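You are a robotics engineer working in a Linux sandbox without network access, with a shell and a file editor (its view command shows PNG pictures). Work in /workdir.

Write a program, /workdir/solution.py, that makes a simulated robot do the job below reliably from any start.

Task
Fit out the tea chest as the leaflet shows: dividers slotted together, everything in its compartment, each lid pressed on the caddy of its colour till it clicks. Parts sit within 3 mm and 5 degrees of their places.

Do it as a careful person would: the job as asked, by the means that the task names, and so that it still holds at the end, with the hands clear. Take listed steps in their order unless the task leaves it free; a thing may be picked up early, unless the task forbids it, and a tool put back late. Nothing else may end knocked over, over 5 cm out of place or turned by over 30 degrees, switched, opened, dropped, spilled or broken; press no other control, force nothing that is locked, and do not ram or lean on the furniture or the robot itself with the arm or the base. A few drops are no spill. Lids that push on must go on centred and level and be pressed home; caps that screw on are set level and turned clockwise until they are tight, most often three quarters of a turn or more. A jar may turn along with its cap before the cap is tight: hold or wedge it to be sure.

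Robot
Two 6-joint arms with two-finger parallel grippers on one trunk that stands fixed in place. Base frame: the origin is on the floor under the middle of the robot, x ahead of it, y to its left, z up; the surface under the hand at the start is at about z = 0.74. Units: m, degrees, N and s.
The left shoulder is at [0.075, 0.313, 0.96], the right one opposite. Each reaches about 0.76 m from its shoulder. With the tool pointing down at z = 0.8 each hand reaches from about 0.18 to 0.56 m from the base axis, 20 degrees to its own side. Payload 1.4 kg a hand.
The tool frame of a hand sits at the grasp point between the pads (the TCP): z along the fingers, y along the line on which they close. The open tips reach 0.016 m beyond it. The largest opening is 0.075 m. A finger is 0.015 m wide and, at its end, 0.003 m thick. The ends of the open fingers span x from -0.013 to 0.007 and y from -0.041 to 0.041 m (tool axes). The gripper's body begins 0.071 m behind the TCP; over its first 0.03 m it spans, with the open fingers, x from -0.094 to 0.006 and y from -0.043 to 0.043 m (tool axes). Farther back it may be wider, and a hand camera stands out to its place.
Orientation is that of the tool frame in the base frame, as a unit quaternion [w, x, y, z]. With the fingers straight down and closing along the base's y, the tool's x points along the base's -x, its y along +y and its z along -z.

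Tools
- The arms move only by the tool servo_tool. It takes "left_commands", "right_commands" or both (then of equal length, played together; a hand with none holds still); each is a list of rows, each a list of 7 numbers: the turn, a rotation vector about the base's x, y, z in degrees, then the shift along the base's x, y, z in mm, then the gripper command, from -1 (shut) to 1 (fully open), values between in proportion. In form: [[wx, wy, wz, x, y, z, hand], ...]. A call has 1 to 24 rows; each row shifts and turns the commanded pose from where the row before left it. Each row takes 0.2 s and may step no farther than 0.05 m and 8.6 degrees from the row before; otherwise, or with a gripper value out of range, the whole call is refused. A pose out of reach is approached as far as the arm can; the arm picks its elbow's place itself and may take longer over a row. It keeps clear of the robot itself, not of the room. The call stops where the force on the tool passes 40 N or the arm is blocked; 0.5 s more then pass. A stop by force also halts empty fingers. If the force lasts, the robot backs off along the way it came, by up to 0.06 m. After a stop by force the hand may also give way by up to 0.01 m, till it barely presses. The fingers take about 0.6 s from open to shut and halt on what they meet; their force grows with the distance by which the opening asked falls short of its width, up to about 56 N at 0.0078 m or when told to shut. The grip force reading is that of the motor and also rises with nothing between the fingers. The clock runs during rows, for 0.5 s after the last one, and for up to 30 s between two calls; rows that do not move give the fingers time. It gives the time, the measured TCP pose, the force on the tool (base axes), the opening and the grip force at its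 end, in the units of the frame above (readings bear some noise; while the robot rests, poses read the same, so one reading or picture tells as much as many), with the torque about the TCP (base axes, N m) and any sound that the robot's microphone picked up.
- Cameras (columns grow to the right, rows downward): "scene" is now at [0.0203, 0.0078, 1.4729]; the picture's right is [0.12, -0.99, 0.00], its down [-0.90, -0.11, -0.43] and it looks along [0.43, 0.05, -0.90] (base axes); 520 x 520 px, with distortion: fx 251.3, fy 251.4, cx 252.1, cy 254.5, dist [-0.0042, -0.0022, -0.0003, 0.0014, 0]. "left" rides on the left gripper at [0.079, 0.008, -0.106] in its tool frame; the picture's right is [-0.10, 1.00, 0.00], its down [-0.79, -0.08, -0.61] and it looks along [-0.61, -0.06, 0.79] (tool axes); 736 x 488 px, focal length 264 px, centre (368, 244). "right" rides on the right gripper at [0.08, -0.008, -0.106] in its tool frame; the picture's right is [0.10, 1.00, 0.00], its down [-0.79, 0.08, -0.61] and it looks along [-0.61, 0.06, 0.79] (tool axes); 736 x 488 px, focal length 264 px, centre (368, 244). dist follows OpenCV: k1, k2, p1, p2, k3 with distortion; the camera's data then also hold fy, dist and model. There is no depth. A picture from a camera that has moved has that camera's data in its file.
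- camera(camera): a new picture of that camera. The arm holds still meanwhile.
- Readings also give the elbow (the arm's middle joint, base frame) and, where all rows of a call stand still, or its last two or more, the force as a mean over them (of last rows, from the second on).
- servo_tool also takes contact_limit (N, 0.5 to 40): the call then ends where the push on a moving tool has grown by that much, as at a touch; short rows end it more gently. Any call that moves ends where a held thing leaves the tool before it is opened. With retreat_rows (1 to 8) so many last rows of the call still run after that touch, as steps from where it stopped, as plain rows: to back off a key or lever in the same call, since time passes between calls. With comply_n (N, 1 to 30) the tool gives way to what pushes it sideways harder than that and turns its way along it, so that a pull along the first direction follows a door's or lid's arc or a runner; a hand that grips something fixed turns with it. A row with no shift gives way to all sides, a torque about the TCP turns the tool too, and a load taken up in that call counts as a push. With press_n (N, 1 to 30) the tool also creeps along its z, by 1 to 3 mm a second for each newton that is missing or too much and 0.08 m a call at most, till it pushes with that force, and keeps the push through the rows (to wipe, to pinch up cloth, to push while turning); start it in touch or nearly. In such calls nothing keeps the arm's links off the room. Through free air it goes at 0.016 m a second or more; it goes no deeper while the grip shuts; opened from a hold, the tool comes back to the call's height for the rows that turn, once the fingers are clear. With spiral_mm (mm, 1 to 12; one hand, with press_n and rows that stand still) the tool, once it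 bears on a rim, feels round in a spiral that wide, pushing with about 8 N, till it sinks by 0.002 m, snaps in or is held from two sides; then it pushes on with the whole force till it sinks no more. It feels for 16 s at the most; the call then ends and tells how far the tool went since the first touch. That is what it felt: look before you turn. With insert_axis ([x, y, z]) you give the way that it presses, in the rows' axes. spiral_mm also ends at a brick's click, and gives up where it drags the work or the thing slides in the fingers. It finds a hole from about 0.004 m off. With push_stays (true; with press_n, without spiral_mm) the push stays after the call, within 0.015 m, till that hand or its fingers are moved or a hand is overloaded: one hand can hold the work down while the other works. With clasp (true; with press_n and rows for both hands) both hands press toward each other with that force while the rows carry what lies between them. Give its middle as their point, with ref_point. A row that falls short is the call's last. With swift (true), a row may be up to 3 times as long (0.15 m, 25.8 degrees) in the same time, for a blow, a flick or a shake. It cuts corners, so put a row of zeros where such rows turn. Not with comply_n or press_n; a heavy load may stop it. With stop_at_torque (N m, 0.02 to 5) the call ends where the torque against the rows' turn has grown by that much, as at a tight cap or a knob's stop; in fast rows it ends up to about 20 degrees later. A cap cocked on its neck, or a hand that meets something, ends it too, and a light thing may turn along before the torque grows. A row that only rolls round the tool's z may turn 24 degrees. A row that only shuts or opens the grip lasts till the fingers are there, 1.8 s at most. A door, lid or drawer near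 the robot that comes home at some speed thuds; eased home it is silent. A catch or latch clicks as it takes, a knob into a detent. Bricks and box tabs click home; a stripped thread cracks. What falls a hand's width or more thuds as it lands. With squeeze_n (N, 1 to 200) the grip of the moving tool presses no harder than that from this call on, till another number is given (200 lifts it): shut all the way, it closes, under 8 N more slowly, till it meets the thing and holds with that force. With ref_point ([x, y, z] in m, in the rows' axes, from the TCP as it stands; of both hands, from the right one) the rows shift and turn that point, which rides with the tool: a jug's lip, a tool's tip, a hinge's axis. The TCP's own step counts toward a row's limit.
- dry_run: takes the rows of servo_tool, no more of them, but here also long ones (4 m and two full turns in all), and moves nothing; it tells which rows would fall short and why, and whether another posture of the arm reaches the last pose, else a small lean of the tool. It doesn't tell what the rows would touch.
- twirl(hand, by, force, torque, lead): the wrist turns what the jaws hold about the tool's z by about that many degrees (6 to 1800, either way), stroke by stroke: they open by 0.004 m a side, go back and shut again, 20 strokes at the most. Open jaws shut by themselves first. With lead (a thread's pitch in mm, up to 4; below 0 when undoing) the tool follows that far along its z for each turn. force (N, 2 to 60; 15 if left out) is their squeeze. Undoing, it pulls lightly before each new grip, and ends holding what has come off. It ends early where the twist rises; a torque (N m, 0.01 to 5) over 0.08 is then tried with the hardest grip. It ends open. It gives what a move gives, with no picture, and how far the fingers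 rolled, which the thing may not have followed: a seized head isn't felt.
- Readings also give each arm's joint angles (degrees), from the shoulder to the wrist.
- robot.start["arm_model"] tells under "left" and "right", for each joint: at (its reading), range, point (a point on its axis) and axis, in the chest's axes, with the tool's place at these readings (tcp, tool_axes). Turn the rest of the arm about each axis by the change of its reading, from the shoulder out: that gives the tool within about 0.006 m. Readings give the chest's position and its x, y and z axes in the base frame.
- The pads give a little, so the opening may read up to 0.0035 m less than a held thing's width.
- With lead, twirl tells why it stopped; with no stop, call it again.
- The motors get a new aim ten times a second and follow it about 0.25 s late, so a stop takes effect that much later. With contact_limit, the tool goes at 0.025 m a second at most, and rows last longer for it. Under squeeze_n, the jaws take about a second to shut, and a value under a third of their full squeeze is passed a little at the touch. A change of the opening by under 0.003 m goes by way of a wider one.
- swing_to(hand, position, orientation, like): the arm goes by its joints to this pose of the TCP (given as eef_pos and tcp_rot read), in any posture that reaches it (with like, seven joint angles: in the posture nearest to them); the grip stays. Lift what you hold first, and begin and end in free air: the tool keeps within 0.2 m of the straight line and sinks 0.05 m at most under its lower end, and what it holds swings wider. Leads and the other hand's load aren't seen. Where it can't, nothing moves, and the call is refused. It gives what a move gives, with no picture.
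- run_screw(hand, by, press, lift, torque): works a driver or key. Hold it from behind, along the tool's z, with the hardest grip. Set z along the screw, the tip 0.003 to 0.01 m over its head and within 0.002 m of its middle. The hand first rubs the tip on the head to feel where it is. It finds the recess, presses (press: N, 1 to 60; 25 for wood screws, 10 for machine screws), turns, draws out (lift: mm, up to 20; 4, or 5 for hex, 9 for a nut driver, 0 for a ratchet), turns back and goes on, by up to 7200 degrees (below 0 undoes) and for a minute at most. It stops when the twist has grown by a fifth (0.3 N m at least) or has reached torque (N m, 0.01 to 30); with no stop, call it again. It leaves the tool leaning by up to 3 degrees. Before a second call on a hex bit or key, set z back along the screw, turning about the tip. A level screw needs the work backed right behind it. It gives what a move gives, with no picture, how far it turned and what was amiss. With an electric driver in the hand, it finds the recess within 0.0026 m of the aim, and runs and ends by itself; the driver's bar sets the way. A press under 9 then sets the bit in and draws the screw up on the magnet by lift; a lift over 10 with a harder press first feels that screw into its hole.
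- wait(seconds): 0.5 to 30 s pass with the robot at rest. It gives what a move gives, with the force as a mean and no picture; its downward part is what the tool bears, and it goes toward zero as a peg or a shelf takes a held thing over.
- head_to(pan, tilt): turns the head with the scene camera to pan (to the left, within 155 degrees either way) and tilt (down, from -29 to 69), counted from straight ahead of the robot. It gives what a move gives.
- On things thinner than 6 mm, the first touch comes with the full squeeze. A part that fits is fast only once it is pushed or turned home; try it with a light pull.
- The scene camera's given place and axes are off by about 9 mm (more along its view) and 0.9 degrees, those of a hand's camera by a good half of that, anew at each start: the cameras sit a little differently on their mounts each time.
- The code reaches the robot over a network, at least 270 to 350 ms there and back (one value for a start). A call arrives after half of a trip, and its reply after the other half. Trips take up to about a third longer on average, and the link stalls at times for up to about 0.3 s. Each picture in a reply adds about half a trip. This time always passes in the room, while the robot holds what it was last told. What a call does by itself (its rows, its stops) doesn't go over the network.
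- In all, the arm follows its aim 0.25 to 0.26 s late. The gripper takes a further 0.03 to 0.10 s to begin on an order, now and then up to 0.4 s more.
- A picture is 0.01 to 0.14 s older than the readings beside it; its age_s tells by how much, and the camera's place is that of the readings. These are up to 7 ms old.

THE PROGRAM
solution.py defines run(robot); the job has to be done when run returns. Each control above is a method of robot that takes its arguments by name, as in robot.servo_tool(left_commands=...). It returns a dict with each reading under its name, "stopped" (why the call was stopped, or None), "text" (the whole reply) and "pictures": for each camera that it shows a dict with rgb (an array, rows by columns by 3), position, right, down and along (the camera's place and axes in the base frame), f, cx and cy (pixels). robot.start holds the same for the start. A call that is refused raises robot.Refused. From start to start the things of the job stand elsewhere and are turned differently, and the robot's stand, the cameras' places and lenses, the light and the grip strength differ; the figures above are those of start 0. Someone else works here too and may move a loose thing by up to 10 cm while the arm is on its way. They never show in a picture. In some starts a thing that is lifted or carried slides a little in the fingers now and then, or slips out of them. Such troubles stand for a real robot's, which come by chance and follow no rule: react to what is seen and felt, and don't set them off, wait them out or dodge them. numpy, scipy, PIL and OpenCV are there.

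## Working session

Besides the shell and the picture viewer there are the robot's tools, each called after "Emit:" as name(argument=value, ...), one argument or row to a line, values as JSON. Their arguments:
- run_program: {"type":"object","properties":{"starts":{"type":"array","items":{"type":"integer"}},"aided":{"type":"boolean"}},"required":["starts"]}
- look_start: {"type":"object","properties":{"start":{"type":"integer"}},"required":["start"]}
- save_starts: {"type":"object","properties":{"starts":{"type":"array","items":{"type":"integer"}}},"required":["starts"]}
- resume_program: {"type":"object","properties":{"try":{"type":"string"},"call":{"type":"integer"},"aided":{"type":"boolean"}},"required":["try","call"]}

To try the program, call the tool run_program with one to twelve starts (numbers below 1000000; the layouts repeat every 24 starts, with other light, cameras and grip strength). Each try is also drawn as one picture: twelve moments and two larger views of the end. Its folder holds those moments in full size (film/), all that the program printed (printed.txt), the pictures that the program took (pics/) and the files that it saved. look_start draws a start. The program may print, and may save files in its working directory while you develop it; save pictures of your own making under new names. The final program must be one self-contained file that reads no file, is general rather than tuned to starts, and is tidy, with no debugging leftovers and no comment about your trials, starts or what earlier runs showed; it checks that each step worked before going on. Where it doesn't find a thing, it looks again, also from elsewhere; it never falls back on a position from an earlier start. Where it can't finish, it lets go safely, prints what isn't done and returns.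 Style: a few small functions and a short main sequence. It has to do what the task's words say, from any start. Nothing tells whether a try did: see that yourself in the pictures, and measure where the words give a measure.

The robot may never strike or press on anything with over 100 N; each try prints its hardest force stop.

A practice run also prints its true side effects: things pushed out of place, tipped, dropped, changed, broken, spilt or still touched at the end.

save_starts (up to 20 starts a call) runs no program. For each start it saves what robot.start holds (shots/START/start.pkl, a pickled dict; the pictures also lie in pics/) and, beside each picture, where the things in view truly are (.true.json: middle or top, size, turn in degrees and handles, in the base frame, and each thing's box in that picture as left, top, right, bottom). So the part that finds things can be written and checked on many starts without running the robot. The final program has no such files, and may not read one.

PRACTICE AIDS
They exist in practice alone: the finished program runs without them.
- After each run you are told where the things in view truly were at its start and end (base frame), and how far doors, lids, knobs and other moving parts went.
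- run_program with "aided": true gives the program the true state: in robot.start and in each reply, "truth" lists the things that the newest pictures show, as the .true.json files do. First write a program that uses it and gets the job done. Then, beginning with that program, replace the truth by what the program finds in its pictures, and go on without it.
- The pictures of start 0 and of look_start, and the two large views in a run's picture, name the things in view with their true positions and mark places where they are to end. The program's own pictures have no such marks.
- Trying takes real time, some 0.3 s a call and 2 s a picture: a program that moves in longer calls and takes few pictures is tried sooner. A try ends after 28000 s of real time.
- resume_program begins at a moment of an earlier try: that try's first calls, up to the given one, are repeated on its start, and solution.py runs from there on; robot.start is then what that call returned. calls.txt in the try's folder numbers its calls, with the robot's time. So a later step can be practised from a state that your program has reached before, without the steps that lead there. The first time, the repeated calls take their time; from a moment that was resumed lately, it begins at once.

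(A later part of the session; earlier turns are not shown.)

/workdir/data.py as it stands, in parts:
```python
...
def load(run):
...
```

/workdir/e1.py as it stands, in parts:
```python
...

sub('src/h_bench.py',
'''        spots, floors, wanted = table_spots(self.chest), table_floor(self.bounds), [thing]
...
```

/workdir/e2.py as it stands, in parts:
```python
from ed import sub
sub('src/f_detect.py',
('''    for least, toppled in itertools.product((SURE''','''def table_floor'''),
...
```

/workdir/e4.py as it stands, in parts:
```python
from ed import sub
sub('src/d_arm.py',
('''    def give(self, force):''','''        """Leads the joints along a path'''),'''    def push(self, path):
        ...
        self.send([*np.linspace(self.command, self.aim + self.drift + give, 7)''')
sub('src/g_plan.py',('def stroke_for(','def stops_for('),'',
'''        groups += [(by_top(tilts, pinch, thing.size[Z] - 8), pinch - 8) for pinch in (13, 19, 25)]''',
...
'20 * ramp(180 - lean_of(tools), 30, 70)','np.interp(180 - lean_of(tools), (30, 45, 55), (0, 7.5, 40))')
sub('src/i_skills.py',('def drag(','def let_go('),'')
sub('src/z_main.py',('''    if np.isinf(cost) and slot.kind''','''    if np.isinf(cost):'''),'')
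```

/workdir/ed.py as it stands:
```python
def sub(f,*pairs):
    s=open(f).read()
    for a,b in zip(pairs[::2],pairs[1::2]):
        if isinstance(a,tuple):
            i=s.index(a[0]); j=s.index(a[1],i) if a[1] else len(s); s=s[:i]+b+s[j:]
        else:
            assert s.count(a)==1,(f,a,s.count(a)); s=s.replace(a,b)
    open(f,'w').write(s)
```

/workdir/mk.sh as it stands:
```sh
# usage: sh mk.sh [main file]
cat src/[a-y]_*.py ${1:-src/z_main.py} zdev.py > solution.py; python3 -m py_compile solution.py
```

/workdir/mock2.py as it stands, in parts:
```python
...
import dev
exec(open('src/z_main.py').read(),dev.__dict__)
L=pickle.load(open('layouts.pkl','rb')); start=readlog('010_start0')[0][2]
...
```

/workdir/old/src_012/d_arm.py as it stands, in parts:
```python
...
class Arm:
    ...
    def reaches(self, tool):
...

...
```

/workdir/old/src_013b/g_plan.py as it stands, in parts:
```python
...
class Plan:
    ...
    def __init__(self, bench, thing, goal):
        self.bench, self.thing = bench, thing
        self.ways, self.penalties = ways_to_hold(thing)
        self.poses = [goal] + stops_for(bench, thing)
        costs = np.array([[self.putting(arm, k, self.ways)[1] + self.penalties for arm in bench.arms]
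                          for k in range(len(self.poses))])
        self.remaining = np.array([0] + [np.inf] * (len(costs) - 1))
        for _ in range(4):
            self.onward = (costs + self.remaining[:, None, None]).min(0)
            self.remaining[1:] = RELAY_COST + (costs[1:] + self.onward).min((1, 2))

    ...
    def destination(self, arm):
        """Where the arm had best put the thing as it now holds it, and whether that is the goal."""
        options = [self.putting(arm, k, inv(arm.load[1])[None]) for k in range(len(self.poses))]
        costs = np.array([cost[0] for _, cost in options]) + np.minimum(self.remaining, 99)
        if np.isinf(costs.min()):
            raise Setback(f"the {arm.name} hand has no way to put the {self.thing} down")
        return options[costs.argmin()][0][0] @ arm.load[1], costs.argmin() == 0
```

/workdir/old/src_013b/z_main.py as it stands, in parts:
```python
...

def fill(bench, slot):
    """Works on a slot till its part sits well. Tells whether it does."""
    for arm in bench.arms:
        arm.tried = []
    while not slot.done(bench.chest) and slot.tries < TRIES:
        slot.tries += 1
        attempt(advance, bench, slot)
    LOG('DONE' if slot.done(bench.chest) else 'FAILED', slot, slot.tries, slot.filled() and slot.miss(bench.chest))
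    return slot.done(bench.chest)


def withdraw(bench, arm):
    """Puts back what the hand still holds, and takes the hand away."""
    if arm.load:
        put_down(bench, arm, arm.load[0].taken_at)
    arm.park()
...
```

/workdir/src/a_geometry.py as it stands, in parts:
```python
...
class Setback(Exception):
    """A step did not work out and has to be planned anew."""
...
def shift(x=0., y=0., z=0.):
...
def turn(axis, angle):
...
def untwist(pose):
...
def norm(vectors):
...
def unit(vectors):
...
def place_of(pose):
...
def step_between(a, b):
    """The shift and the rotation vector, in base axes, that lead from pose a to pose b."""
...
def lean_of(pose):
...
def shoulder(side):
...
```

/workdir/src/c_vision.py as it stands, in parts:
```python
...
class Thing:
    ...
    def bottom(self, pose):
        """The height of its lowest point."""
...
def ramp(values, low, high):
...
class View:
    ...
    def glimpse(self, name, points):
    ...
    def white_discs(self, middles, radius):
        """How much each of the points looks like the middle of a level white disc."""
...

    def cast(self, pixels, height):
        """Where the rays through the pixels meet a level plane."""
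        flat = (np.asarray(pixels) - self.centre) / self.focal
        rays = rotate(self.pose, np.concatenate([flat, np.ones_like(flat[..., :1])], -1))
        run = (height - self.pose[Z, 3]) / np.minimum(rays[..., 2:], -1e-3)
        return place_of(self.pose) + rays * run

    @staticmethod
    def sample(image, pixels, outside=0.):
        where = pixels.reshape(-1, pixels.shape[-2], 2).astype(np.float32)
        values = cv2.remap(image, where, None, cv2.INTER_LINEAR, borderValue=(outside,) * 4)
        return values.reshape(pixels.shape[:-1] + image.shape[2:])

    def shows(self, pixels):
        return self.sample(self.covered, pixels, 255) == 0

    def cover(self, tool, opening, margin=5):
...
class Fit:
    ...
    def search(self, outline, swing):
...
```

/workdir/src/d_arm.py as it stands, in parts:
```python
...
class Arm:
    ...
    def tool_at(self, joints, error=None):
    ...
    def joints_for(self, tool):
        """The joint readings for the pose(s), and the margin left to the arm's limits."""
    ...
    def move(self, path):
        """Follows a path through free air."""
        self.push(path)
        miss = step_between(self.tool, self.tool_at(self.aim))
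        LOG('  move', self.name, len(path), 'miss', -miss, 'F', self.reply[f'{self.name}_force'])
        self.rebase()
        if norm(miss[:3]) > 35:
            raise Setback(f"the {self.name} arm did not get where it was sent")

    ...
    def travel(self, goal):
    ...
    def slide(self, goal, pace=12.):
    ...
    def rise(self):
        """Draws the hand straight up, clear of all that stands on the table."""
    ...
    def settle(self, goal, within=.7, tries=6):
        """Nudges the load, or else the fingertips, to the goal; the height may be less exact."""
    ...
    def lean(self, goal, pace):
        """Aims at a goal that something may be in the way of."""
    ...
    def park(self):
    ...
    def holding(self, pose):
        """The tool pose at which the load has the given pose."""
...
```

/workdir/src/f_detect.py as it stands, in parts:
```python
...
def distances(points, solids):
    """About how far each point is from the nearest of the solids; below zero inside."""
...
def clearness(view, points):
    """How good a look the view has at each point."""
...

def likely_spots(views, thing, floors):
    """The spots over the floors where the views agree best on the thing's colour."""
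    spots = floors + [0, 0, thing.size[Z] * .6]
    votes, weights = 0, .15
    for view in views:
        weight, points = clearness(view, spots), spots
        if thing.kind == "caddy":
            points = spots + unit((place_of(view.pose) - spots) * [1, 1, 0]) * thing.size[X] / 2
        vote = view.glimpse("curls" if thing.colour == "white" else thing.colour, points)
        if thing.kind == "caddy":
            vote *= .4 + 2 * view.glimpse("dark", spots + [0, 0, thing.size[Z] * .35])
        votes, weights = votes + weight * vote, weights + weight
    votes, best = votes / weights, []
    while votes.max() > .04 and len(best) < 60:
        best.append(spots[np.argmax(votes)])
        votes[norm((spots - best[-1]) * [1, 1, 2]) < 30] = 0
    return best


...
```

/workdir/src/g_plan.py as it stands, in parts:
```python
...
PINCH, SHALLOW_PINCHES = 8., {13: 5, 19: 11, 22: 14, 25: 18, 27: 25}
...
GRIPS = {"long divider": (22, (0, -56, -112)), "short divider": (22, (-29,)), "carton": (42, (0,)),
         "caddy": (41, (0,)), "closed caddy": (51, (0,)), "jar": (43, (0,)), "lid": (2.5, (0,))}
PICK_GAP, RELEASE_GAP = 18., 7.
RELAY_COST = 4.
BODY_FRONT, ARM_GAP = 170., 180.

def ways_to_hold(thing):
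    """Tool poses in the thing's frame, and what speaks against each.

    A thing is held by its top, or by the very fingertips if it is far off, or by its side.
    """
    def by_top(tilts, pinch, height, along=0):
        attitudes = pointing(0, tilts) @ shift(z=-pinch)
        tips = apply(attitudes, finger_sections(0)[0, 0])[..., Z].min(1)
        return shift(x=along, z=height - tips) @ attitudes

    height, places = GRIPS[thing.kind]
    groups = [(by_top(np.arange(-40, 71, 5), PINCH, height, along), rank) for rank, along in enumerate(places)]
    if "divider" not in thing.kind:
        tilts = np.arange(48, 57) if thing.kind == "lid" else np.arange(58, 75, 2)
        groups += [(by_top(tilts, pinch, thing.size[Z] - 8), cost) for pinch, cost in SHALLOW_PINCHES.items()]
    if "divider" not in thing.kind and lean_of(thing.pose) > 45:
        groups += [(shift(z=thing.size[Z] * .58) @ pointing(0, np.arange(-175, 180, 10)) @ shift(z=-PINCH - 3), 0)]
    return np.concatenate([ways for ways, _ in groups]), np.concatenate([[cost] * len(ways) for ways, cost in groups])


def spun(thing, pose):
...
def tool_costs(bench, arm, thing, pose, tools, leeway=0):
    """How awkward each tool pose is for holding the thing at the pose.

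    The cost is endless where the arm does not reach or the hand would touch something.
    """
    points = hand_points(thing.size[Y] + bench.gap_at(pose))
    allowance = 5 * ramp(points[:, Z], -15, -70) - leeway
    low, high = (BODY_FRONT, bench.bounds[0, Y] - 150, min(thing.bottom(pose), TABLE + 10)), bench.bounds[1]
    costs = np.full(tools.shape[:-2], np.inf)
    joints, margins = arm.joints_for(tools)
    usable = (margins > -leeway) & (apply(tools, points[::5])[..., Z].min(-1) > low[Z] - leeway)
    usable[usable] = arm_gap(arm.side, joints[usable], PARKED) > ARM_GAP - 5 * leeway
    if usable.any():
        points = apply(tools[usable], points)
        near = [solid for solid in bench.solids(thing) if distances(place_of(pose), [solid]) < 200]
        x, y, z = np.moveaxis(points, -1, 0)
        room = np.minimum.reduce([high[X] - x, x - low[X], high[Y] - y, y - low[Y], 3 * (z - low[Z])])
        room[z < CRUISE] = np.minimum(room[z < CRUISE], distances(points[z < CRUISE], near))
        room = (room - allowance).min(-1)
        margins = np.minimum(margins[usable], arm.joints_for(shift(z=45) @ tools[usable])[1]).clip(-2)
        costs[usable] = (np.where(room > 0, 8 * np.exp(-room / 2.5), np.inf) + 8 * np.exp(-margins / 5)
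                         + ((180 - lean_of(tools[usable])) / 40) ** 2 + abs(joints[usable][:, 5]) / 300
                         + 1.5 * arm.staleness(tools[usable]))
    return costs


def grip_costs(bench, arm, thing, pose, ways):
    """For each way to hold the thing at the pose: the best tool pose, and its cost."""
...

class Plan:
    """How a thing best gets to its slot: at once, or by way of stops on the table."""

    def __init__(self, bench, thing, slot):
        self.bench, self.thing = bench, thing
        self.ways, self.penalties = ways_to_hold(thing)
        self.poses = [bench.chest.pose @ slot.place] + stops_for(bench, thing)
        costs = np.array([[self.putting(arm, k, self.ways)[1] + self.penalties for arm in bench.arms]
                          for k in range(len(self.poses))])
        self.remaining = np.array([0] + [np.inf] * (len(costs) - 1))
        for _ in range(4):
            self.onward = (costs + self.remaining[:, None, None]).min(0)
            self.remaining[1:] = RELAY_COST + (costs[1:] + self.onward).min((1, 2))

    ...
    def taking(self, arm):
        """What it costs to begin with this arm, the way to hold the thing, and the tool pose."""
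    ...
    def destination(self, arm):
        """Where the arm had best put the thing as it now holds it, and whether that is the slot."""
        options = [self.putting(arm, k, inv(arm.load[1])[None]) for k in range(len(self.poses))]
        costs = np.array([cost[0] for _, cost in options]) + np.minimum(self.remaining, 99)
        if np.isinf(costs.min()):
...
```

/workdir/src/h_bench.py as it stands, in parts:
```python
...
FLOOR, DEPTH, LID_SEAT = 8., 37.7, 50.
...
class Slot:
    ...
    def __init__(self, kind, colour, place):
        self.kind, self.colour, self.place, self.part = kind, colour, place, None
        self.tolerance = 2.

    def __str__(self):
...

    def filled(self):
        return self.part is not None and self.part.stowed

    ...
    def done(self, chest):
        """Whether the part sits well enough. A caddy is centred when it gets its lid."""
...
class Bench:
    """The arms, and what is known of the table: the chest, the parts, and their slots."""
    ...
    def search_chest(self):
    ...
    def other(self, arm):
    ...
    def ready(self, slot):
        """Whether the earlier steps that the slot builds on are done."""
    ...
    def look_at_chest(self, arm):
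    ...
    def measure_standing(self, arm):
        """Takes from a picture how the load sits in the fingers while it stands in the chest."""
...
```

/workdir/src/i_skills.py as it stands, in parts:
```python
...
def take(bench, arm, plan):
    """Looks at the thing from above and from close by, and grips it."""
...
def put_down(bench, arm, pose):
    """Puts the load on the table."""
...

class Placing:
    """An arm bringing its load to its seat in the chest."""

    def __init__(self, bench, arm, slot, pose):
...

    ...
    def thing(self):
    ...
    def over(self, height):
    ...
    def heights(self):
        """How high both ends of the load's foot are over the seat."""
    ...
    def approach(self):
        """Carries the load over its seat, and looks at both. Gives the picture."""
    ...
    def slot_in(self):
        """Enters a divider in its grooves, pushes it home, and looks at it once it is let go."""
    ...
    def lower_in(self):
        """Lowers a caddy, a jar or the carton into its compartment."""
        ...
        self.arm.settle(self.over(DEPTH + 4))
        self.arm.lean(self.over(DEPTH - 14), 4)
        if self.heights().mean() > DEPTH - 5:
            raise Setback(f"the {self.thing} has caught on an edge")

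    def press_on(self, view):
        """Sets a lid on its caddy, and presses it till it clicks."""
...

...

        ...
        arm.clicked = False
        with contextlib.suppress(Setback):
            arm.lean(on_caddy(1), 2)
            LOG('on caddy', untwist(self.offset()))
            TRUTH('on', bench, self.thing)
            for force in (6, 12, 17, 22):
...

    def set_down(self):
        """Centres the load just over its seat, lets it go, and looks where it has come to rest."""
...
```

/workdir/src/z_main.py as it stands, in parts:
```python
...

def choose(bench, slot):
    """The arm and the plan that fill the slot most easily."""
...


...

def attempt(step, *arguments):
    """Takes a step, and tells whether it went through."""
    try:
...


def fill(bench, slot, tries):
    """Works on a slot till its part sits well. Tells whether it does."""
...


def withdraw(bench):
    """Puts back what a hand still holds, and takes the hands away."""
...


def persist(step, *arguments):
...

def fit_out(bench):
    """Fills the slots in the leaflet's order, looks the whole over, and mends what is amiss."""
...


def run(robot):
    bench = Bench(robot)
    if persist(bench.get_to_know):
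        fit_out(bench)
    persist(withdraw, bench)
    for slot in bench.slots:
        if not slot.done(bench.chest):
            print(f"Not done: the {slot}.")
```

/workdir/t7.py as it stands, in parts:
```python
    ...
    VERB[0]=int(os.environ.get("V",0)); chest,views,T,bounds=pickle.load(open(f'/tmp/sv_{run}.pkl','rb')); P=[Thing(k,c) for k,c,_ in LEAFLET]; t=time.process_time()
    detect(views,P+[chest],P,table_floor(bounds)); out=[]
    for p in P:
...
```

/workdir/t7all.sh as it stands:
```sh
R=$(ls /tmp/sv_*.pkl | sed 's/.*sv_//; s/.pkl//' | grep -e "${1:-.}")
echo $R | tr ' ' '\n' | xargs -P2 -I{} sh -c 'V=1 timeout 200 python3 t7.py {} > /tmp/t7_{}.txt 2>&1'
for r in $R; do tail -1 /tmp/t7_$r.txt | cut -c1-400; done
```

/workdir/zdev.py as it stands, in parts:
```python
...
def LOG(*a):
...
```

```bash
cd /workdir; python3 - <<'E'
from ed import sub
sub('src/c_vision.py',('    def cast(self','    @staticmethod\n    def sample'),'')
sub('src/f_detect.py',
('def likely_spots','    votes, best = votes / weights'),
'''def likeness(view, thing, spots):
    """How much the view looks as if the thing stood round each of the spots."""
    top = spots + [0, 0, thing.size[Z] * .36]
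    if thing.kind == "caddy":
        wall = spots + unit((place_of(view.pose) - spots) * [1, 1, 0]) * thing.size[X] / 2
        return view.glimpse(thing.colour, wall) * (.4 + 2 * view.glimpse("dark", top))
    if thing.colour == "white":
        return view.glimpse("curls", spots) + 6.5 * view.white_discs(top, thing.size[X] / 2 - 1)
    return view.glimpse(thing.colour, spots)


def likely_spots(views, thing, floors):
    """The spots over the floors where the views agree best on the thing's looks."""
    spots = floors + [0, 0, thing.size[Z] * .6]
    votes, weights = 0, .15
    for view in views:
        weight = clearness(view, spots)
        votes, weights = votes + weight * likeness(view, thing, spots), weights + weight
''')
sub('src/d_arm.py',
'''        self.push(path)
        miss = step_between(self.tool, self.tool_at(self.aim))
''','''        self.push(path)
        if norm(place_of(self.tool) - place_of(self.tool_at(self.aim))) > 12:
            self.push([self.aim])
        miss = step_between(self.tool, self.tool_at(self.aim))
''')
sub('src/g_plan.py',
'distances(place_of(pose), [solid]) < 200]','distances(place_of(pose), [solid]) < 260]',
('''    height, places = GRIPS[thing.kind]''','''    if "divider" not in thing.kind and lean_of'''),
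'''    height, places = GRIPS[thing.kind]
    tilts = np.arange(-40, 71, 5)
    # Tilted backward, the hand's camera looks straight down on the load, which hides how it leans.
    blindness = 6 * ramp(tilts, -5, -20) * (thing.size[Z] > 50)
    groups = [(by_top(tilts, PINCH, height, along), rank + blindness) for rank, along in enumerate(places)]
    if "divider" not in thing.kind:
        tilts, farthest = (np.arange(48, 57), 19) if thing.kind == "lid" else (np.arange(58, 75, 2), 27)
        groups += [(by_top(tilts, pinch, thing.size[Z] - 8), cost)
                   for pinch, cost in SHALLOW_PINCHES.items() if pinch <= farthest]
''',
'''    return np.concatenate([ways for ways, _ in groups]), np.concatenate([[cost] * len(ways) for ways, cost in groups])''',
'''    return (np.concatenate([ways for ways, _ in groups]),
            np.concatenate([np.broadcast_to(costs, len(ways)) for ways, costs in groups]))''',
'''class Plan:
    """How a thing best gets to its slot: at once, or by way of stops on the table."""

    def __init__(self, bench, thing, slot):''',
'''def rake_start(bench, arm, rake, lid):
    """Where a rake is to begin: beside the lid, and as far beyond it as the arm reaches."""
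    x, y, _ = place_of(lid.pose) - shoulder(arm.side)
    angles = np.outer((45, 55, 62, 68, 73), (-1, 1)).ravel()
    starts = (shift(*lid.pose[:2, 3], lid.bottom(lid.pose) + 7)
              @ turn(Z, np.degrees(np.arctan2(y, x)) + angles) @ shift(x=RAKE_GAP + (lid.size[X] + rake.size[X]) / 2))
    ways, penalties = ways_to_hold(rake)
    costs = [min(grip_costs(bench, arm, rake, start, ways)[1] + penalties) for start in starts]
    return starts[np.argmin(costs + .6 * abs(angles))]


class Plan:
    """How a thing best gets to its goal: at once, or by way of stops on the table."""

    def __init__(self, bench, thing, goal):''',
'self.poses = [bench.chest.pose @ slot.place] + stops_for','self.poses = [goal] + stops_for',
'and whether that is the slot.','and whether that is the goal.',
'PICK_GAP, RELEASE_GAP = 18., 7.','PICK_GAP, RELEASE_GAP, RAKE_GAP = 18., 7., 7.',
'BODY_FRONT, ARM_GAP = 170., 180.','BODY_FRONT, ARM_GAP, FAR_OFF = 170., 180., 670.')
sub('src/i_skills.py',
'''class Placing:''','''def rake_in(arm, start, lid):
    """Sweeps the load round the far side of a lid, which draws the lid nearer."""
    outward = unit((place_of(lid.pose) - shoulder(arm.side)) * [1, 1, 0])
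    push = unit((place_of(lid.pose) - place_of(start)) * [1, 1, 0])
    arm.travel(arm.holding(shift(z=22) @ start))
    arm.settle(arm.holding(shift(z=20) @ start), 2)
    arm.slide(arm.holding(start), 8)
    arm.settle(arm.holding(start), 2, 3)
    arm.slide(arm.holding(shift(*48 * push + 8 * outward) @ start), 5)
    lid.pose = shift(*38 * push) @ lid.pose


class Placing:''',
'''        self.arm.lean(self.over(DEPTH - 14), 4)
        if self.heights().mean() > DEPTH - 5:''','''        self.arm.lean(self.over(DEPTH - 20), 4)
        if self.heights().mean() > DEPTH - 11:''',
'''        with contextlib.suppress(Setback):
            bench.look_at_chest(arm)
            arm.settle(self.over(3), .5)
''','''        if self.heights().mean() < 18:
            with contextlib.suppress(Setback):
                bench.look_at_chest(arm)
                arm.settle(self.over(3), .5)
''')
sub('src/h_bench.py',
'''        self.tolerance = 2.
''','''        self.tolerance, self.steps_left, self.blocked = 2., 26, False
''',
'''    def filled(self):''','''    def suits(self, part):
        return (part.kind, part.colour) == (self.kind, self.colour)

    def filled(self):''')
sub('src/z_main.py',
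('def choose','def attempt'),
'''def easiest(bench, goals):
    """The arm and the plan that bring one of the things to its goal most easily, or None."""
    plans = [Plan(bench, thing, goal) for thing, goal in goals.items()]
    options = [(plan.taking(arm)[0], arm, plan) for plan in plans for arm in bench.arms]
    LOG('PLAN', [(str(plan.thing), arm.name, round(float(cost), 1)) for cost, arm, plan in options])
    options = [option for option in options if np.isfinite(option[0])]
    return min(options, key=lambda option: option[0])[1:] if options else None


def rakes_for(bench, lid):
    """The loose things that may serve to rake in a lid that is far off, each with its start."""
    arm = min(bench.arms, key=lambda arm: norm(shoulder(arm.side) - place_of(lid.pose)))
    if norm((shoulder(arm.side) - place_of(lid.pose))[:2]) < FAR_OFF:
        return {}
    return {part: rake_start(bench, arm, part, lid) for part in bench.parts
            if part.kind in ("jar", "caddy") and part.pose is not None and not part.stowed}


def choose(bench, slot):
    """The arm and the plan for the slot's part, or for a rake if that is a lid out of reach."""
    parts = [slot.part] if slot.filled() else [part for part in bench.parts if slot.suits(part) and not part.stowed]
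    for part in parts:
        if part.pose is None and (part.searches < 2 or all(twin.pose is None for twin in parts)):
            bench.search(part)
    parts = [part for part in parts if part.pose is not None]
    choice = easiest(bench, {part: bench.chest.pose @ slot.place for part in parts})
    if not choice and slot.kind == "lid":
        choice = easiest(bench, rakes_for(bench, parts[0]))
    if choice:
        return choice
    slot.blocked = parts[0].searches > 1 or slot.filled()
    if not slot.blocked:
        parts[0].pose = None
    raise Setback(f"the {parts[0]} is out of reach")


def stow(bench, arm, slot, pose):
    """Brings the arm's load from above into its slot."""
    placing = Placing(bench, arm, slot, pose)
    view = placing.approach()
    if "divider" in slot.kind:
        return placing.slot_in()
    placing.press_on(view) if slot.kind == "lid" else placing.lower_in()
    placing.set_down()


def amend(bench, arm, slot):
    """Centres a part that stands in its compartment, and that the arm has gripped there."""
    placing = Placing(bench, arm, slot, arm.load[0].pose)
    slot.tolerance += .2
    bench.measure_standing(arm)
    placing.set_down()


def advance(bench, slot):
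    """Brings the slot's part one step on: nearer, to a stop on the table, into the chest, or to rights."""
    for arm in bench.arms:
        arm.rise()
    if bench.chest_lost:
        bench.search_chest()
    arm, amending = next((arm for arm in bench.arms if arm.load), None), slot.filled()
    if arm and not slot.suits(arm.load[0]):
        return put_down(bench, arm, arm.load[0].taken_at)
    arm, plan = (arm, Plan(bench, arm.load[0], bench.chest.pose @ slot.place)) if arm else choose(bench, slot)
    bench.other(arm).park()
    if not arm.load:
        take(bench, arm, plan)
    if amending:
        return amend(bench, arm, slot)
    pose, final = plan.destination(arm)
    LOG('destination', final, untwist(pose), 'tilt', 180 - lean_of(arm.holding(pose)), 'margin', arm.joints_for(arm.holding(pose))[1])
    if not final:
        put_down(bench, arm, pose)
    elif slot.suits(plan.thing):
        stow(bench, arm, slot, pose)
    else:
        rake_in(arm, pose, bench.part("lid", slot.colour))


''',
('def fill(','def withdraw'),
'''def fill(bench, slot):
    """Works on a slot till its part sits well, or it is time to give up. Tells whether it does."""
    slot.blocked = False
    for arm in bench.arms:
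        arm.tried = []
    for _ in range(min(10, slot.steps_left)):
        slot.steps_left -= 1
        attempt(advance, bench, slot)
        if slot.done(bench.chest) or slot.blocked or not bench.ready(slot):
            break
    LOG('DONE' if slot.done(bench.chest) else 'FAILED', slot, 26 - slot.steps_left, slot.filled() and slot.miss(bench.chest))
    return slot.done(bench.chest)


''',
('def fit_out(','def run('),
'''def fill_all(bench):
    """Fills the slots in the leaflet's order. One that fails has its turn again after the next success."""
    failed = []
    while waiting := [slot for slot in bench.slots
                      if slot not in failed and bench.ready(slot) and not slot.done(bench.chest)]:
        failed = [] if fill(bench, waiting[0]) else failed + waiting[:1]
        if failed and not persist(withdraw, bench):
            return


def fit_out(bench):
    """Fills the slots, looks the whole over, and mends what is amiss."""
    for _ in range(3):
        fill_all(bench)
        if any(arm.load for arm in bench.arms):
            return
        persist(bench.review)
        for slot in bench.slots:
            slot.tolerance = max(slot.tolerance, 2.5)
        if all(slot.done(bench.chest) for slot in bench.slots):
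            return


''')
E
sh mk.sh; cat mock2.py; cat mock.py | head -80
```

```text
from mock import *
import dev
exec(open('src/z_main.py').read(),dev.__dict__)
L=pickle.load(open('layouts.pkl','rb')); start=readlog('010_start0')[0][2]
def layout(k):
    T={(t['name'],tuple(np.round(t['centre'],2))):t for t in L[k]}
    for f in glob.glob(f'shots/{k}/pics/*.true.json'):
        j=json.load(open(f)); j=j if isinstance(j,list) else [v for v in j.values() if isinstance(v,list) and v and isinstance(v[0],dict)][0]
        for t in j:
            if not any(n==t['name'] and norm(np.array(c)-t['centre'])<.02 for n,c in T): T[t['name'],tuple(np.round(t['centre'],2))]=t
    out=[]
    for t in T.values():
        th=thing_of(t)
        if not th: continue
        if th.kind=='lid': th.pose=shift(*th.pose[:2,3],t['foot_top_z'][0]*1000+(4 if t['tilt'] else 0))
        if t['tilt']>60: th.pose=th.middle()@turn(X,90)@shift(z=-th.size[2]/2)
        out.append(th)
    return out
def go(k):
    R=Mock(start); dev.Fit=FakeFit; dev.FRICTION[:]=0; dev.SOFTNESS[:]=0; b=dev.Bench(R); b.parts=layout(k)
    ld=b.part('long divider','wood'); b.chest=Thing('chest','brown',shift(ld.pose[0,3]+25.5,ld.pose[1,3]-213,740)); c=place_of(b.chest.pose)
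    b.bounds=c+np.array([[-232,-600,0],[485,600,1000]])
    for a in b.arms: a.white=np.ones(3)
    ev=[]; cur=[None]
    R.width=lambda n:cur[0].size[1]-1
    def take(bench,arm,plan):
        cur[0]=plan.thing; _take(bench,arm,plan); ev.append('%s%d(%d%s)'%(arm.name[0],180-lean_of(arm.tool),arm.joints_for(arm.tool)[1],'@%d'%inv(arm.load[1])[0,3] if 'long' in plan.thing.kind else ''))
    def let_go(bench,arm,stowed=False):
        ev.append('>%d(%d) '%(180-lean_of(arm.tool),arm.joints_for(arm.tool)[1])); _let(bench,arm,stowed)
    _take,_let,_press=dev.take,dev.let_go,dev.Arm.press; dev.take,dev.let_go=take,let_go
    dev.Arm.press=lambda s,f:setattr(s,'clicked',True)
    def search(th): raise KeyError
    b.search=search; t=time.process_time(); out=[]
    for a in b.arms: a.park()
    b.ready=lambda s:s.kind!='lid' or any(p.stowed and (p.kind,p.colour)==('caddy',s.colour) for p in b.parts)
    for s in b.slots[:int(os.environ.get('N',20))]:
        ev.clear()
        try: ok=dev.fill(b,s,10)
        except (KeyError,ValueError): ok=None
        if ok is None and not any((p.kind,p.colour)==(s.kind,s.colour) and not p.stowed for p in b.parts): continue
        out.append(('' if ok else '**')+s.colour[:2]+s.kind[:2]+':'+''.join(ev).strip().replace(' ',','))
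    print(k,c[:2].round(),' '.join(out),'calls',R.calls,'pics',R.pics,'rows',R.rows,'cpu %d'%(time.process_time()-t),flush=True)
    dev.take,dev.let_go,dev.Arm.press=_take,_let,_press
VERB[0]=int(os.environ.get('V',0))
for k in sys.argv[1:]: go(int(k))
from dev import *
class Mock:
    """ideal arms; blank pictures"""
    class Refused(Exception): pass
    def __init__(s,start,last=None):
        s.start=start; s.r={k:v for k,v in (last or start).items() if k!='pictures'}; s.r['stopped']=None; s.r['text']=''; s.calls=s.pics=s.rows=0; s.width=lambda name:4
        s.mount={n:inv(s.pose(n,start))@camera_pose(start['pictures'][n]) for n in('left','right')}
    def pose(s,n,r=None):
        r=r or s.r; w,x,y,z=r[n+'_tcp_rot']; p=shift(*np.multiply(r[n+'_eef_pos'],1000)); p[:3,:3]=Rotation.from_quat([x,y,z,w]).as_matrix(); return p
    def servo_tool(s,**kw):
        s.calls+=1
        for n in('left','right'):
            rows=kw.get(n+'_commands')
            if rows is None: continue
            assert 1<=len(rows)<=24; p=s.pose(n); s.rows+=len(rows)
            for r in rows:
                r=np.array(r); assert norm(r[:3])<=8.6 and norm(r[3:6])<=50 and abs(r[6])<=1,r
                p=stepped(p,np.r_[r[3:6],r[:3]])
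            x,y,z,w=Rotation.from_matrix(p[:3,:3]).as_quat(); s.r=dict(s.r); s.r[n+'_tcp_rot']=[w,x,y,z]; s.r[n+'_eef_pos']=list(place_of(p)/1000); s.r[n+'_grip_width']=((r[6]+1)*37.5 or s.width(n))/1000
        return s.r
    def camera(s,camera):
        s.pics+=1; p=dict(s.start['pictures'][camera])
        if camera!='scene': T=s.pose(camera)@s.mount[camera]; p.update(position=place_of(T)/1000,right=T[:3,0],down=T[:3,1],along=T[:3,2])
        return dict(s.r,pictures={camera:p})
class FakeFit:
    def __init__(s,view,edges_of,start,pivot,spread,solids=()):
        Outline(view,edges_of,start,solids); s.pose=start; s.offset=np.zeros(6); s.spread=np.full(6,.1); s.shown=s.support=s.tint=s.quality=1.
class Switch:
    def __init__(s,run): s.r=Replay(run); s.start=s.r.start; s.Refused=s.r.Refused
    def __getattr__(s,name):
        def call(**kw):
            import dev
            try: return getattr(s.r,name)(**kw)
            except End: s.r=Mock(s.start,s.r.last); dev.Fit=FakeFit; dev.FRICTION[:]=0; print('== mock'); return getattr(s.r,name)(**kw)
        return call
if __name__=='__main__':
    import dev; exec(open(sys.argv[1]).read(),dev.__dict__); dev.run(Switch(sys.argv[2]))
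FakeFit.found=lambda s:True
```

```bash
cd /workdir; python3 - <<'E'
from ed import sub
sub('mock2.py','ok=dev.fill(b,s,10)','ok=dev.fill(b,s)',
'''        out.append(th)
    return out''','''        out.append(th)
    for tea,w in pickle.load(open('lids.pkl','rb'))[k].items():
        if not any(str(t)==tea+' lid' for t in out): out.append(Thing('lid',tea,shift(*w,740)))
    return out''',
"except (KeyError,ValueError): ok=None","except (KeyError,IndexError): ok=None")
E
(timeout 560 python3 mock2.py 4 19 0 2>&1 | cut -c1-900) & (timeout 560 python3 mock2.py 23 11 2 2>&1 | cut -c1-900); wait
```

```text
23 [514. -67.] wolo:l29(51@-60)>29(27) wosh:r39(13)>39(53) wosh:l34(23)>34(28) wosh:l24(35)>24(37) wosh:l14(47)>14(36) grca:r29(50)>29(21) yeca:r24(62)>24(29) reca:r24(26)>24(47) blca:r14(46)>14(30) puca:r29(22)>29(63) grcl:r53(6)>53(38),l24(44)>24(41) recl:r19(55)>19(30) blcl:r19(23)>19(39) pucl:r14(56)>14(32) pica:l29(18)>29(29) amja:l29(37)>29(43),r4(52)>4(30) whja:l34(61)>34(34) whja:l19(56)>19(40) amja:l49(20)>49(52),l19(44)>19(48) calls 254 pics 144 rows 1856 cpu 91
11 [514.  33.] wolo:l24(64@-3)>24(35) wosh:l24(34)>24(29) wosh:l14(46)>14(30) wosh:l9(54)>9(33) wosh:l9(56)>9(39) grca:r14(38)>14(59),l19(47)>19(44) yeca:r4(35)>4(43),l19(47)>19(41) reca:r29(24)>29(27) blca:r24(41)>24(34) puca:r39(32)>39(47),r19(50)>19(37) grcl:l19(39)>19(42) yecl:r19(38)>19(50),l19(56)>19(38) recl:r29(45)>29(25) blcl:r24(28)>24(32) pucl:r19(43)>19(32) pica:l14(38)>14(34) amja:l29(44)>29(42) whja:l29(58)>29(57) whja:l49(24)>49(36),l9(43)>9(27) amja:l19(55)>19(54) calls 291 pics 155 rows 2131 cpu 102
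2 [ 514. -117.] wolo:r24(30@-59)>24(37) wosh:r24(24)>24(66) wosh:r39(13)>39(54) wosh:l29(28)>29(17) wosh:l24(36)>24(41) grca:r71(3)>71(29),l29(59)>29(41) yeca:r19(59)>19(30) reca:r39(29)>39(43),r19(53)>19(43) blca:r19(27)>19(45) puca:r49(31)>49(33),r19(56)>19(46) grcl:r29(25)>29(43) yecl:r24(64)>24(45) recl:r19(59)>19(38) blcl:r14(49)>14(32) pucl:r14(60)>14(33) pica:l9(32)>9(41),r9(52)>9(35) amja:l4(31)>4(40),r4(37)>4(32) whja:l4(44)>4(40),r9(45)>9(35) whja:l29(50)>29(48) amja:l44(29)>44(42),l19(54)>19(42) calls 303 pics 159 rows 2272 cpu 108
4 [514. -67.] wolo:l29(51@-60)>29(27) wosh:r39(13)>39(53) wosh:l34(23)>34(28) wosh:l24(35)>24(37) wosh:l14(47)>14(36) grca:r39(21)>39(53),l24(46)>24(43) yeca:r24(62)>24(29) reca:r24(29)>24(47) blca:r19(29)>19(43) puca:r19(28)>19(45) grcl:l4(36)>4(45),r69(36)>69(35),r53(9)>53(35),l24(67)>24(41) blcl:r14(39)>14(29) pucl:r14(36)>14(32) pica:l29(67)>29(29) amja:l29(32)>29(43),r4(52)>4(30) whja:r9(39)>9(31) whja:l24(35)>24(51) amja:l49(28)>49(52),l19(44)>19(48) calls 277 pics 143 rows 2093 cpu 112
19 [ 564. -117.] wolo:r24(33@-115)>24(22) wosh:r34(24)>34(67) wosh:r44(4)>44(61) wosh:l39(30)>39(15) wosh:l29(42)>29(21) grca:r34(57)>34(27) yeca:r64(24)>64(28),r29(64)>29(27) reca:r69(13)>69(31),r29(70)>29(43) blca:r29(41)>29(49) puca:r24(42)>24(42) grcl:r34(70)>34(23) yecl:r29(41)>29(25) recl:r29(23)>29(41) blcl:r49(4)>49(52),r24(58)>24(35) pucl:r24(71)>24(41) pica:l14(29)>14(43),r14(55)>14(34) amja:l34(24)>34(69),r19(55)>19(47) whja:l9(31)>9(43),r9(39)>9(24) whja:l54(30)>54(55),r29(43)>29(56) amja:l49(20)>49(63),l29(46)>29(44) calls 317 pics 161 rows 2380 cpu 104
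0 [514.  33.] wolo:l24(64@-3)>24(35) wosh:l24(34)>24(29) wosh:l14(46)>14(30) wosh:l9(54)>9(33) wosh:l9(56)>9(39) grca:r24(31)>24(57),l19(58)>19(44) yeca:r4(33)>4(43),l19(47)>19(41) reca:r29(44)>29(27) blca:r64(18)>64(36),r24(47)>24(34) puca:r19(53)>19(37) grcl:r0(51)>0(41),l14(59)>14(32) yecl:l24(40)>24(46) recl:r29(51)>29(25) blcl:r24(67)>24(32) pucl:r19(23)>19(32) pica:l14(42)>14(34) amja:l29(39)>29(42) whja:l29(55)>29(57) whja:l44(31)>44(41),l9(42)>9(27) amja:l54(23)>54(53),l19(42)>19(54) calls 297 pics 157 rows 2159 cpu 99
```

```bash
cd /workdir; sed -i 's/^    detect(views,P+\[chest\]/    for v in views: v.sketches={}\n    detect(views,P+[chest]/' t7.py; python3 - <<'E'
s=open('src/z_main.py').read()
s=s[:s.index('def run(robot)')]+'''def run(robot):
    bench = Bench(robot)
    persist(bench.get_to_know)
    lid = max((p for p in bench.parts if p.kind == "lid" and p.pose is not None), key=lambda p: norm((place_of(p.pose) - shoulder(-1))[:2]))
    slot = next(s for s in bench.slots if s.suits(lid))
    global rakes_for
    all_rakes = rakes_for
    rakes_for = lambda bench, lid: {p: s for p, s in all_rakes(bench, lid).items() if p.kind == "jar"}
    for _ in range(7):
        LOG('LID', lid.pose is not None and (untwist(lid.pose), norm((place_of(lid.pose) - shoulder(-1))[:2])), [(t['name'], t['centre']) for t in _last[0].get('truth') or [] if 'lid' in t['name']])
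        attempt(advance, bench, slot)
        if lid.pose is not None and lid.pose[X, 3] < 600:
            break
    persist(withdraw, bench)
'''
open('m_rake.py','w').write(s)
E
sh mk.sh m_rake.py; (nohup sh t7all.sh > /tmp/t7all.txt 2>&1 &)
```

```text
(no output)
```

Emit:
run_program(
  starts=[52,76,28,47,71],
  aided=true,
)

```text
start 52: the program ran to its end; ended at 328 s after 130 calls; force stops 0; side effects: none; picture: runs/020_start52/film.png
truly, at the start (base frame, m): long divider middle [0.488, 0.146, 0.767], turned 0.0 degrees; short divider middle [0.408, 0.188, 0.767], turned 0.0 degrees; short divider middle [0.408, 0.238, 0.767], turned 0.0 degrees; short divider middle [0.408, 0.288, 0.767], turned 0.0 degrees; short divider middle [0.408, 0.338, 0.767], turned 0.0 degrees; green tea caddy middle [0.691, -0.224, 0.77], turned 119.0 degrees; yellow tea caddy middle [0.454, -0.443, 0.778], turned -63.0 degrees; red tea caddy middle [0.577, -0.522, 0.775], turned -5.0 degrees; blue tea caddy middle [0.6, -0.297, 0.778], turned -90.0 degrees; purple tea caddy middle [0.314, -0.291, 0.774], turned -30.0 degrees; honey jar middle [0.639, 0.252, 0.777], turned 25.0 degrees; creamer jar middle [0.614, 0.352, 0.777], turned -128.0 degrees; pink sugar carton middle [0.531, 0.3, 0.777], turned 116.0 degrees; creamer jar middle [0.462, 0.433, 0.769], turned -130.0 degrees; honey jar middle [0.685, 0.473, 0.769], turned -117.0 degrees; green caddy lid middle [0.778, -0.393, 0.748], turned -116.0 degrees
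truly, at the end (base frame, m): long divider middle [0.488, 0.146, 0.767], turned 0.0 degrees; short divider middle [0.408, 0.188, 0.767], turned 0.0 degrees; short divider middle [0.408, 0.238, 0.767], turned 0.0 degrees; short divider middle [0.408, 0.288, 0.767], turned 0.0 degrees; short divider middle [0.408, 0.338, 0.767], turned 0.0 degrees; green tea caddy middle [0.691, -0.224, 0.77], turned 119.0 degrees; yellow tea caddy middle [0.454, -0.443, 0.778], turned -63.0 degrees; red tea caddy middle [0.577, -0.522, 0.775], turned -5.0 degrees; blue tea caddy middle [0.6, -0.297, 0.778], turned -90.0 degrees; purple tea caddy middle [0.314, -0.291, 0.774], turned -30.0 degrees; honey jar middle [0.639, 0.252, 0.777], turned 25.0 degrees; creamer jar middle [0.39, -0.001, 0.769], turned -176.0 degrees; pink sugar carton middle [0.531, 0.3, 0.777], turned 116.0 degrees; creamer jar middle [0.395, 0.046, 0.769], turned -165.0 degrees; honey jar middle [0.685, 0.473, 0.769], turned -117.0 degrees; green caddy lid middle [0.341, 0.061, 0.748], turned -69.0 degrees
Setback: the white jar has slipped out.

start 76: the program ran to its end; ended at 260 s after 99 calls; force stops 0; side effects: none; picture: runs/020_start76/film.png
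truly, at the start (base frame, m): long divider middle [0.488, 0.146, 0.767], turned 0.0 degrees; short divider middle [0.408, 0.188, 0.767], turned 0.0 degrees; short divider middle [0.408, 0.238, 0.767], turned 0.0 degrees; short divider middle [0.408, 0.288, 0.767], turned 0.0 degrees; short divider middle [0.408, 0.338, 0.767], turned 0.0 degrees; green tea caddy middle [0.691, -0.223, 0.77], turned 119.0 degrees; yellow tea caddy middle [0.454, -0.443, 0.778], turned -63.0 degrees; red tea caddy middle [0.577, -0.522, 0.775], turned -5.0 degrees; blue tea caddy middle [0.6, -0.297, 0.778], turned -90.0 degrees; purple tea caddy middle [0.314, -0.291, 0.774], turned -30.0 degrees; honey jar middle [0.639, 0.252, 0.777], turned 25.0 degrees; creamer jar middle [0.614, 0.352, 0.777], turned -128.0 degrees; pink sugar carton middle [0.531, 0.3, 0.777], turned 116.0 degrees; creamer jar middle [0.462, 0.434, 0.769], turned -130.0 degrees; honey jar middle [0.685, 0.473, 0.769], turned -117.0 degrees; green caddy lid middle [0.779, -0.393, 0.748], turned -116.0 degrees
truly, at the end (base frame, m): long divider middle [0.488, 0.146, 0.767], turned 0.0 degrees; short divider middle [0.408, 0.188, 0.767], turned 0.0 degrees; short divider middle [0.408, 0.238, 0.767], turned 0.0 degrees; short divider middle [0.408, 0.288, 0.767], turned 0.0 degrees; short divider middle [0.408, 0.338, 0.767], turned 0.0 degrees; green tea caddy middle [0.691, -0.223, 0.77], turned 119.0 degrees; yellow tea caddy middle [0.454, -0.443, 0.778], turned -63.0 degrees; red tea caddy middle [0.577, -0.522, 0.775], turned -5.0 degrees; blue tea caddy middle [0.538, -0.331, 0.778], turned -91.0 degrees; purple tea caddy middle [0.314, -0.291, 0.774], turned -30.0 degrees; honey jar middle [0.639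, 0.252, 0.777], turned 25.0 degrees; creamer jar middle [0.614, 0.352, 0.777], turned -128.0 degrees; pink sugar carton middle [0.531, 0.3, 0.777], turned 116.0 degrees; creamer jar middle [0.386, 0.068, 0.769], turned -176.0 degrees; honey jar middle [0.685, 0.473, 0.769], turned -117.0 degrees; green caddy lid middle [0.341, -0.001, 0.748], turned -61.0 degrees

start 28: the program ran to its end; ended at 275 s after 108 calls; force stops 0; side effects: none; picture: runs/020_start28/film.png
truly, at the start (base frame, m): long divider middle [0.488, 0.146, 0.767], turned 0.0 degrees; short divider middle [0.408, 0.188, 0.767], turned 0.0 degrees; short divider middle [0.408, 0.238, 0.767], turned 0.0 degrees; short divider middle [0.408, 0.288, 0.767], turned 0.0 degrees; short divider middle [0.408, 0.338, 0.767], turned 0.0 degrees; yellow tea caddy middle [0.454, -0.443, 0.778], turned -63.0 degrees; red tea caddy middle [0.577, -0.522, 0.775], turned -5.0 degrees; blue tea caddy middle [0.6, -0.297, 0.778], turned -90.0 degrees; purple tea caddy middle [0.314, -0.291, 0.774], turned -30.0 degrees; honey jar middle [0.639, 0.252, 0.777], turned 25.0 degrees; creamer jar middle [0.614, 0.352, 0.777], turned -128.0 degrees; pink sugar carton middle [0.531, 0.3, 0.777], turned 116.0 degrees; creamer jar middle [0.462, 0.433, 0.769], turned -130.0 degrees; honey jar middle [0.685, 0.473, 0.769], turned -117.0 degrees; green caddy lid middle [0.778, -0.393, 0.748], turned -116.0 degrees; yellow caddy lid middle [0.326, -0.17, 0.748], turned 7.0 degrees
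truly, at the end (base frame, m): long divider middle [0.488, 0.146, 0.767], turned 0.0 degrees; short divider middle [0.408, 0.188, 0.767], turned 0.0 degrees; short divider middle [0.408, 0.238, 0.767], turned 0.0 degrees; short divider middle [0.408, 0.288, 0.767], turned 0.0 degrees; short divider middle [0.408, 0.338, 0.767], turned 0.0 degrees; green tea caddy middle [0.691, -0.224, 0.77], turned 119.0 degrees; yellow tea caddy middle [0.454, -0.443, 0.778], turned -63.0 degrees; red tea caddy middle [0.577, -0.522, 0.775], turned -5.0 degrees; blue tea caddy middle [0.6, -0.297, 0.778], turned -90.0 degrees; purple tea caddy middle [0.314, -0.291, 0.774], turned -30.0 degrees; honey jar middle [0.639, 0.252, 0.777], turned 25.0 degrees; creamer jar middle [0.614, 0.352, 0.777], turned -128.0 degrees; pink sugar carton middle [0.531, 0.3, 0.777], turned 116.0 degrees; creamer jar middle [0.393, 0.065, 0.769], turned -170.0 degrees; honey jar middle [0.685, 0.473, 0.769], turned -117.0 degrees; green caddy lid middle [0.34, -0.002, 0.748], turned -62.0 degrees

start 47: the program ran to its end; ended at 264 s after 105 calls; force stops 0; side effects: none; picture: runs/020_start47/film.png
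truly, at the start (base frame, m): long divider middle [0.488, 0.146, 0.767], turned 0.0 degrees; short divider middle [0.408, 0.188, 0.767], turned 0.0 degrees; short divider middle [0.408, 0.238, 0.767], turned 0.0 degrees; short divider middle [0.408, 0.288, 0.767], turned 0.0 degrees; short divider middle [0.408, 0.338, 0.767], turned 0.0 degrees; green tea caddy middle [0.395, -0.522, 0.775], turned 129.0 degrees; yellow tea caddy middle [0.496, -0.487, 0.778], turned 46.0 degrees; red tea caddy middle [0.6, -0.467, 0.778], turned -90.0 degrees; blue tea caddy middle [0.316, -0.487, 0.775], turned 98.0 degrees; purple tea caddy middle [0.586, -0.574, 0.77], turned 152.0 degrees; honey jar middle [0.634, 0.35, 0.777], turned 45.0 degrees; creamer jar middle [0.495, 0.452, 0.769], turned -52.0 degrees; pink sugar carton middle [0.626, 0.239, 0.777], turned -52.0 degrees; creamer jar middle [0.517, 0.355, 0.777], turned 99.0 degrees; honey jar middle [0.734, 0.269, 0.769], turned 36.0 degrees; green caddy lid middle [0.759, -0.405, 0.748], turned -5.0 degrees
truly, at the end (base frame, m): long divider middle [0.488, 0.146, 0.767], turned 0.0 degrees; short divider middle [0.408, 0.188, 0.767], turned 0.0 degrees; short divider middle [0.408, 0.238, 0.767], turned 0.0 degrees; short divider middle [0.408, 0.288, 0.767], turned 0.0 degrees; short divider middle [0.408, 0.338, 0.767], turned 0.0 degrees; green tea caddy middle [0.395, -0.521, 0.775], turned 129.0 degrees; yellow tea caddy middle [0.496, -0.487, 0.778], turned 46.0 degrees; red tea caddy middle [0.6, -0.467, 0.778], turned -90.0 degrees; blue tea caddy middle [0.316, -0.487, 0.775], turned 98.0 degrees; purple tea caddy middle [0.586, -0.574, 0.77], turned 152.0 degrees; honey jar middle [0.634, 0.35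, 0.777], turned 45.0 degrees; creamer jar middle [0.495, 0.452, 0.769], turned -52.0 degrees; pink sugar carton middle [0.626, 0.239, 0.777], turned -52.0 degrees; creamer jar middle [0.391, 0.065, 0.769], turned 50.0 degrees; honey jar middle [0.734, 0.269, 0.769], turned 36.0 degrees; green caddy lid middle [0.391, -0.066, 0.748], turned 42.0 degrees

start 71: the program ran to its end; ended at 278 s after 109 calls; force stops 0; side effects: none; picture: runs/020_start71/film.png
truly, at the start (base frame, m): long divider middle [0.488, 0.146, 0.767], turned 0.0 degrees; short divider middle [0.408, 0.188, 0.767], turned 0.0 degrees; short divider middle [0.408, 0.238, 0.767], turned 0.0 degrees; short divider middle [0.408, 0.288, 0.767], turned 0.0 degrees; short divider middle [0.408, 0.338, 0.767], turned 0.0 degrees; green tea caddy middle [0.395, -0.522, 0.775], turned 129.0 degrees; yellow tea caddy middle [0.496, -0.487, 0.778], turned 46.0 degrees; red tea caddy middle [0.6, -0.467, 0.778], turned -90.0 degrees; blue tea caddy middle [0.316, -0.487, 0.775], turned 98.0 degrees; purple tea caddy middle [0.586, -0.574, 0.77], turned 152.0 degrees; honey jar middle [0.634, 0.35, 0.777], turned 45.0 degrees; creamer jar middle [0.495, 0.452, 0.769], turned -52.0 degrees; pink sugar carton middle [0.626, 0.239, 0.777], turned -52.0 degrees; creamer jar middle [0.517, 0.355, 0.777], turned 99.0 degrees; green caddy lid middle [0.759, -0.405, 0.748], turned -5.0 degrees; yellow caddy lid middle [0.364, -0.136, 0.748], turned -45.0 degrees
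truly, at the end (base frame, m): long divider middle [0.488, 0.146, 0.767], turned 0.0 degrees; short divider middle [0.408, 0.188, 0.767], turned 0.0 degrees; short divider middle [0.408, 0.238, 0.767], turned 0.0 degrees; short divider middle [0.408, 0.288, 0.767], turned 0.0 degrees; short divider middle [0.408, 0.338, 0.767], turned 0.0 degrees; green tea caddy middle [0.395, -0.521, 0.775], turned 129.0 degrees; yellow tea caddy middle [0.496, -0.487, 0.778], turned 46.0 degrees; red tea caddy middle [0.6, -0.467, 0.778], turned -90.0 degrees; blue tea caddy middle [0.316, -0.487, 0.775], turned 98.0 degrees; purple tea caddy middle [0.586, -0.574, 0.77], turned 152.0 degrees; honey jar middle [0.634, 0.35, 0.777], turned 45.0 degrees; creamer jar middle [0.495, 0.452, 0.769], turned -52.0 degrees; pink sugar carton middle [0.626, 0.239, 0.777], turned -52.0 degrees; creamer jar middle [0.391, 0.066, 0.769], turned 55.0 degrees; honey jar middle [0.734, 0.269, 0.769], turned 36.0 degrees; green caddy lid middle [0.389, -0.068, 0.748], turned 28.0 degrees
```

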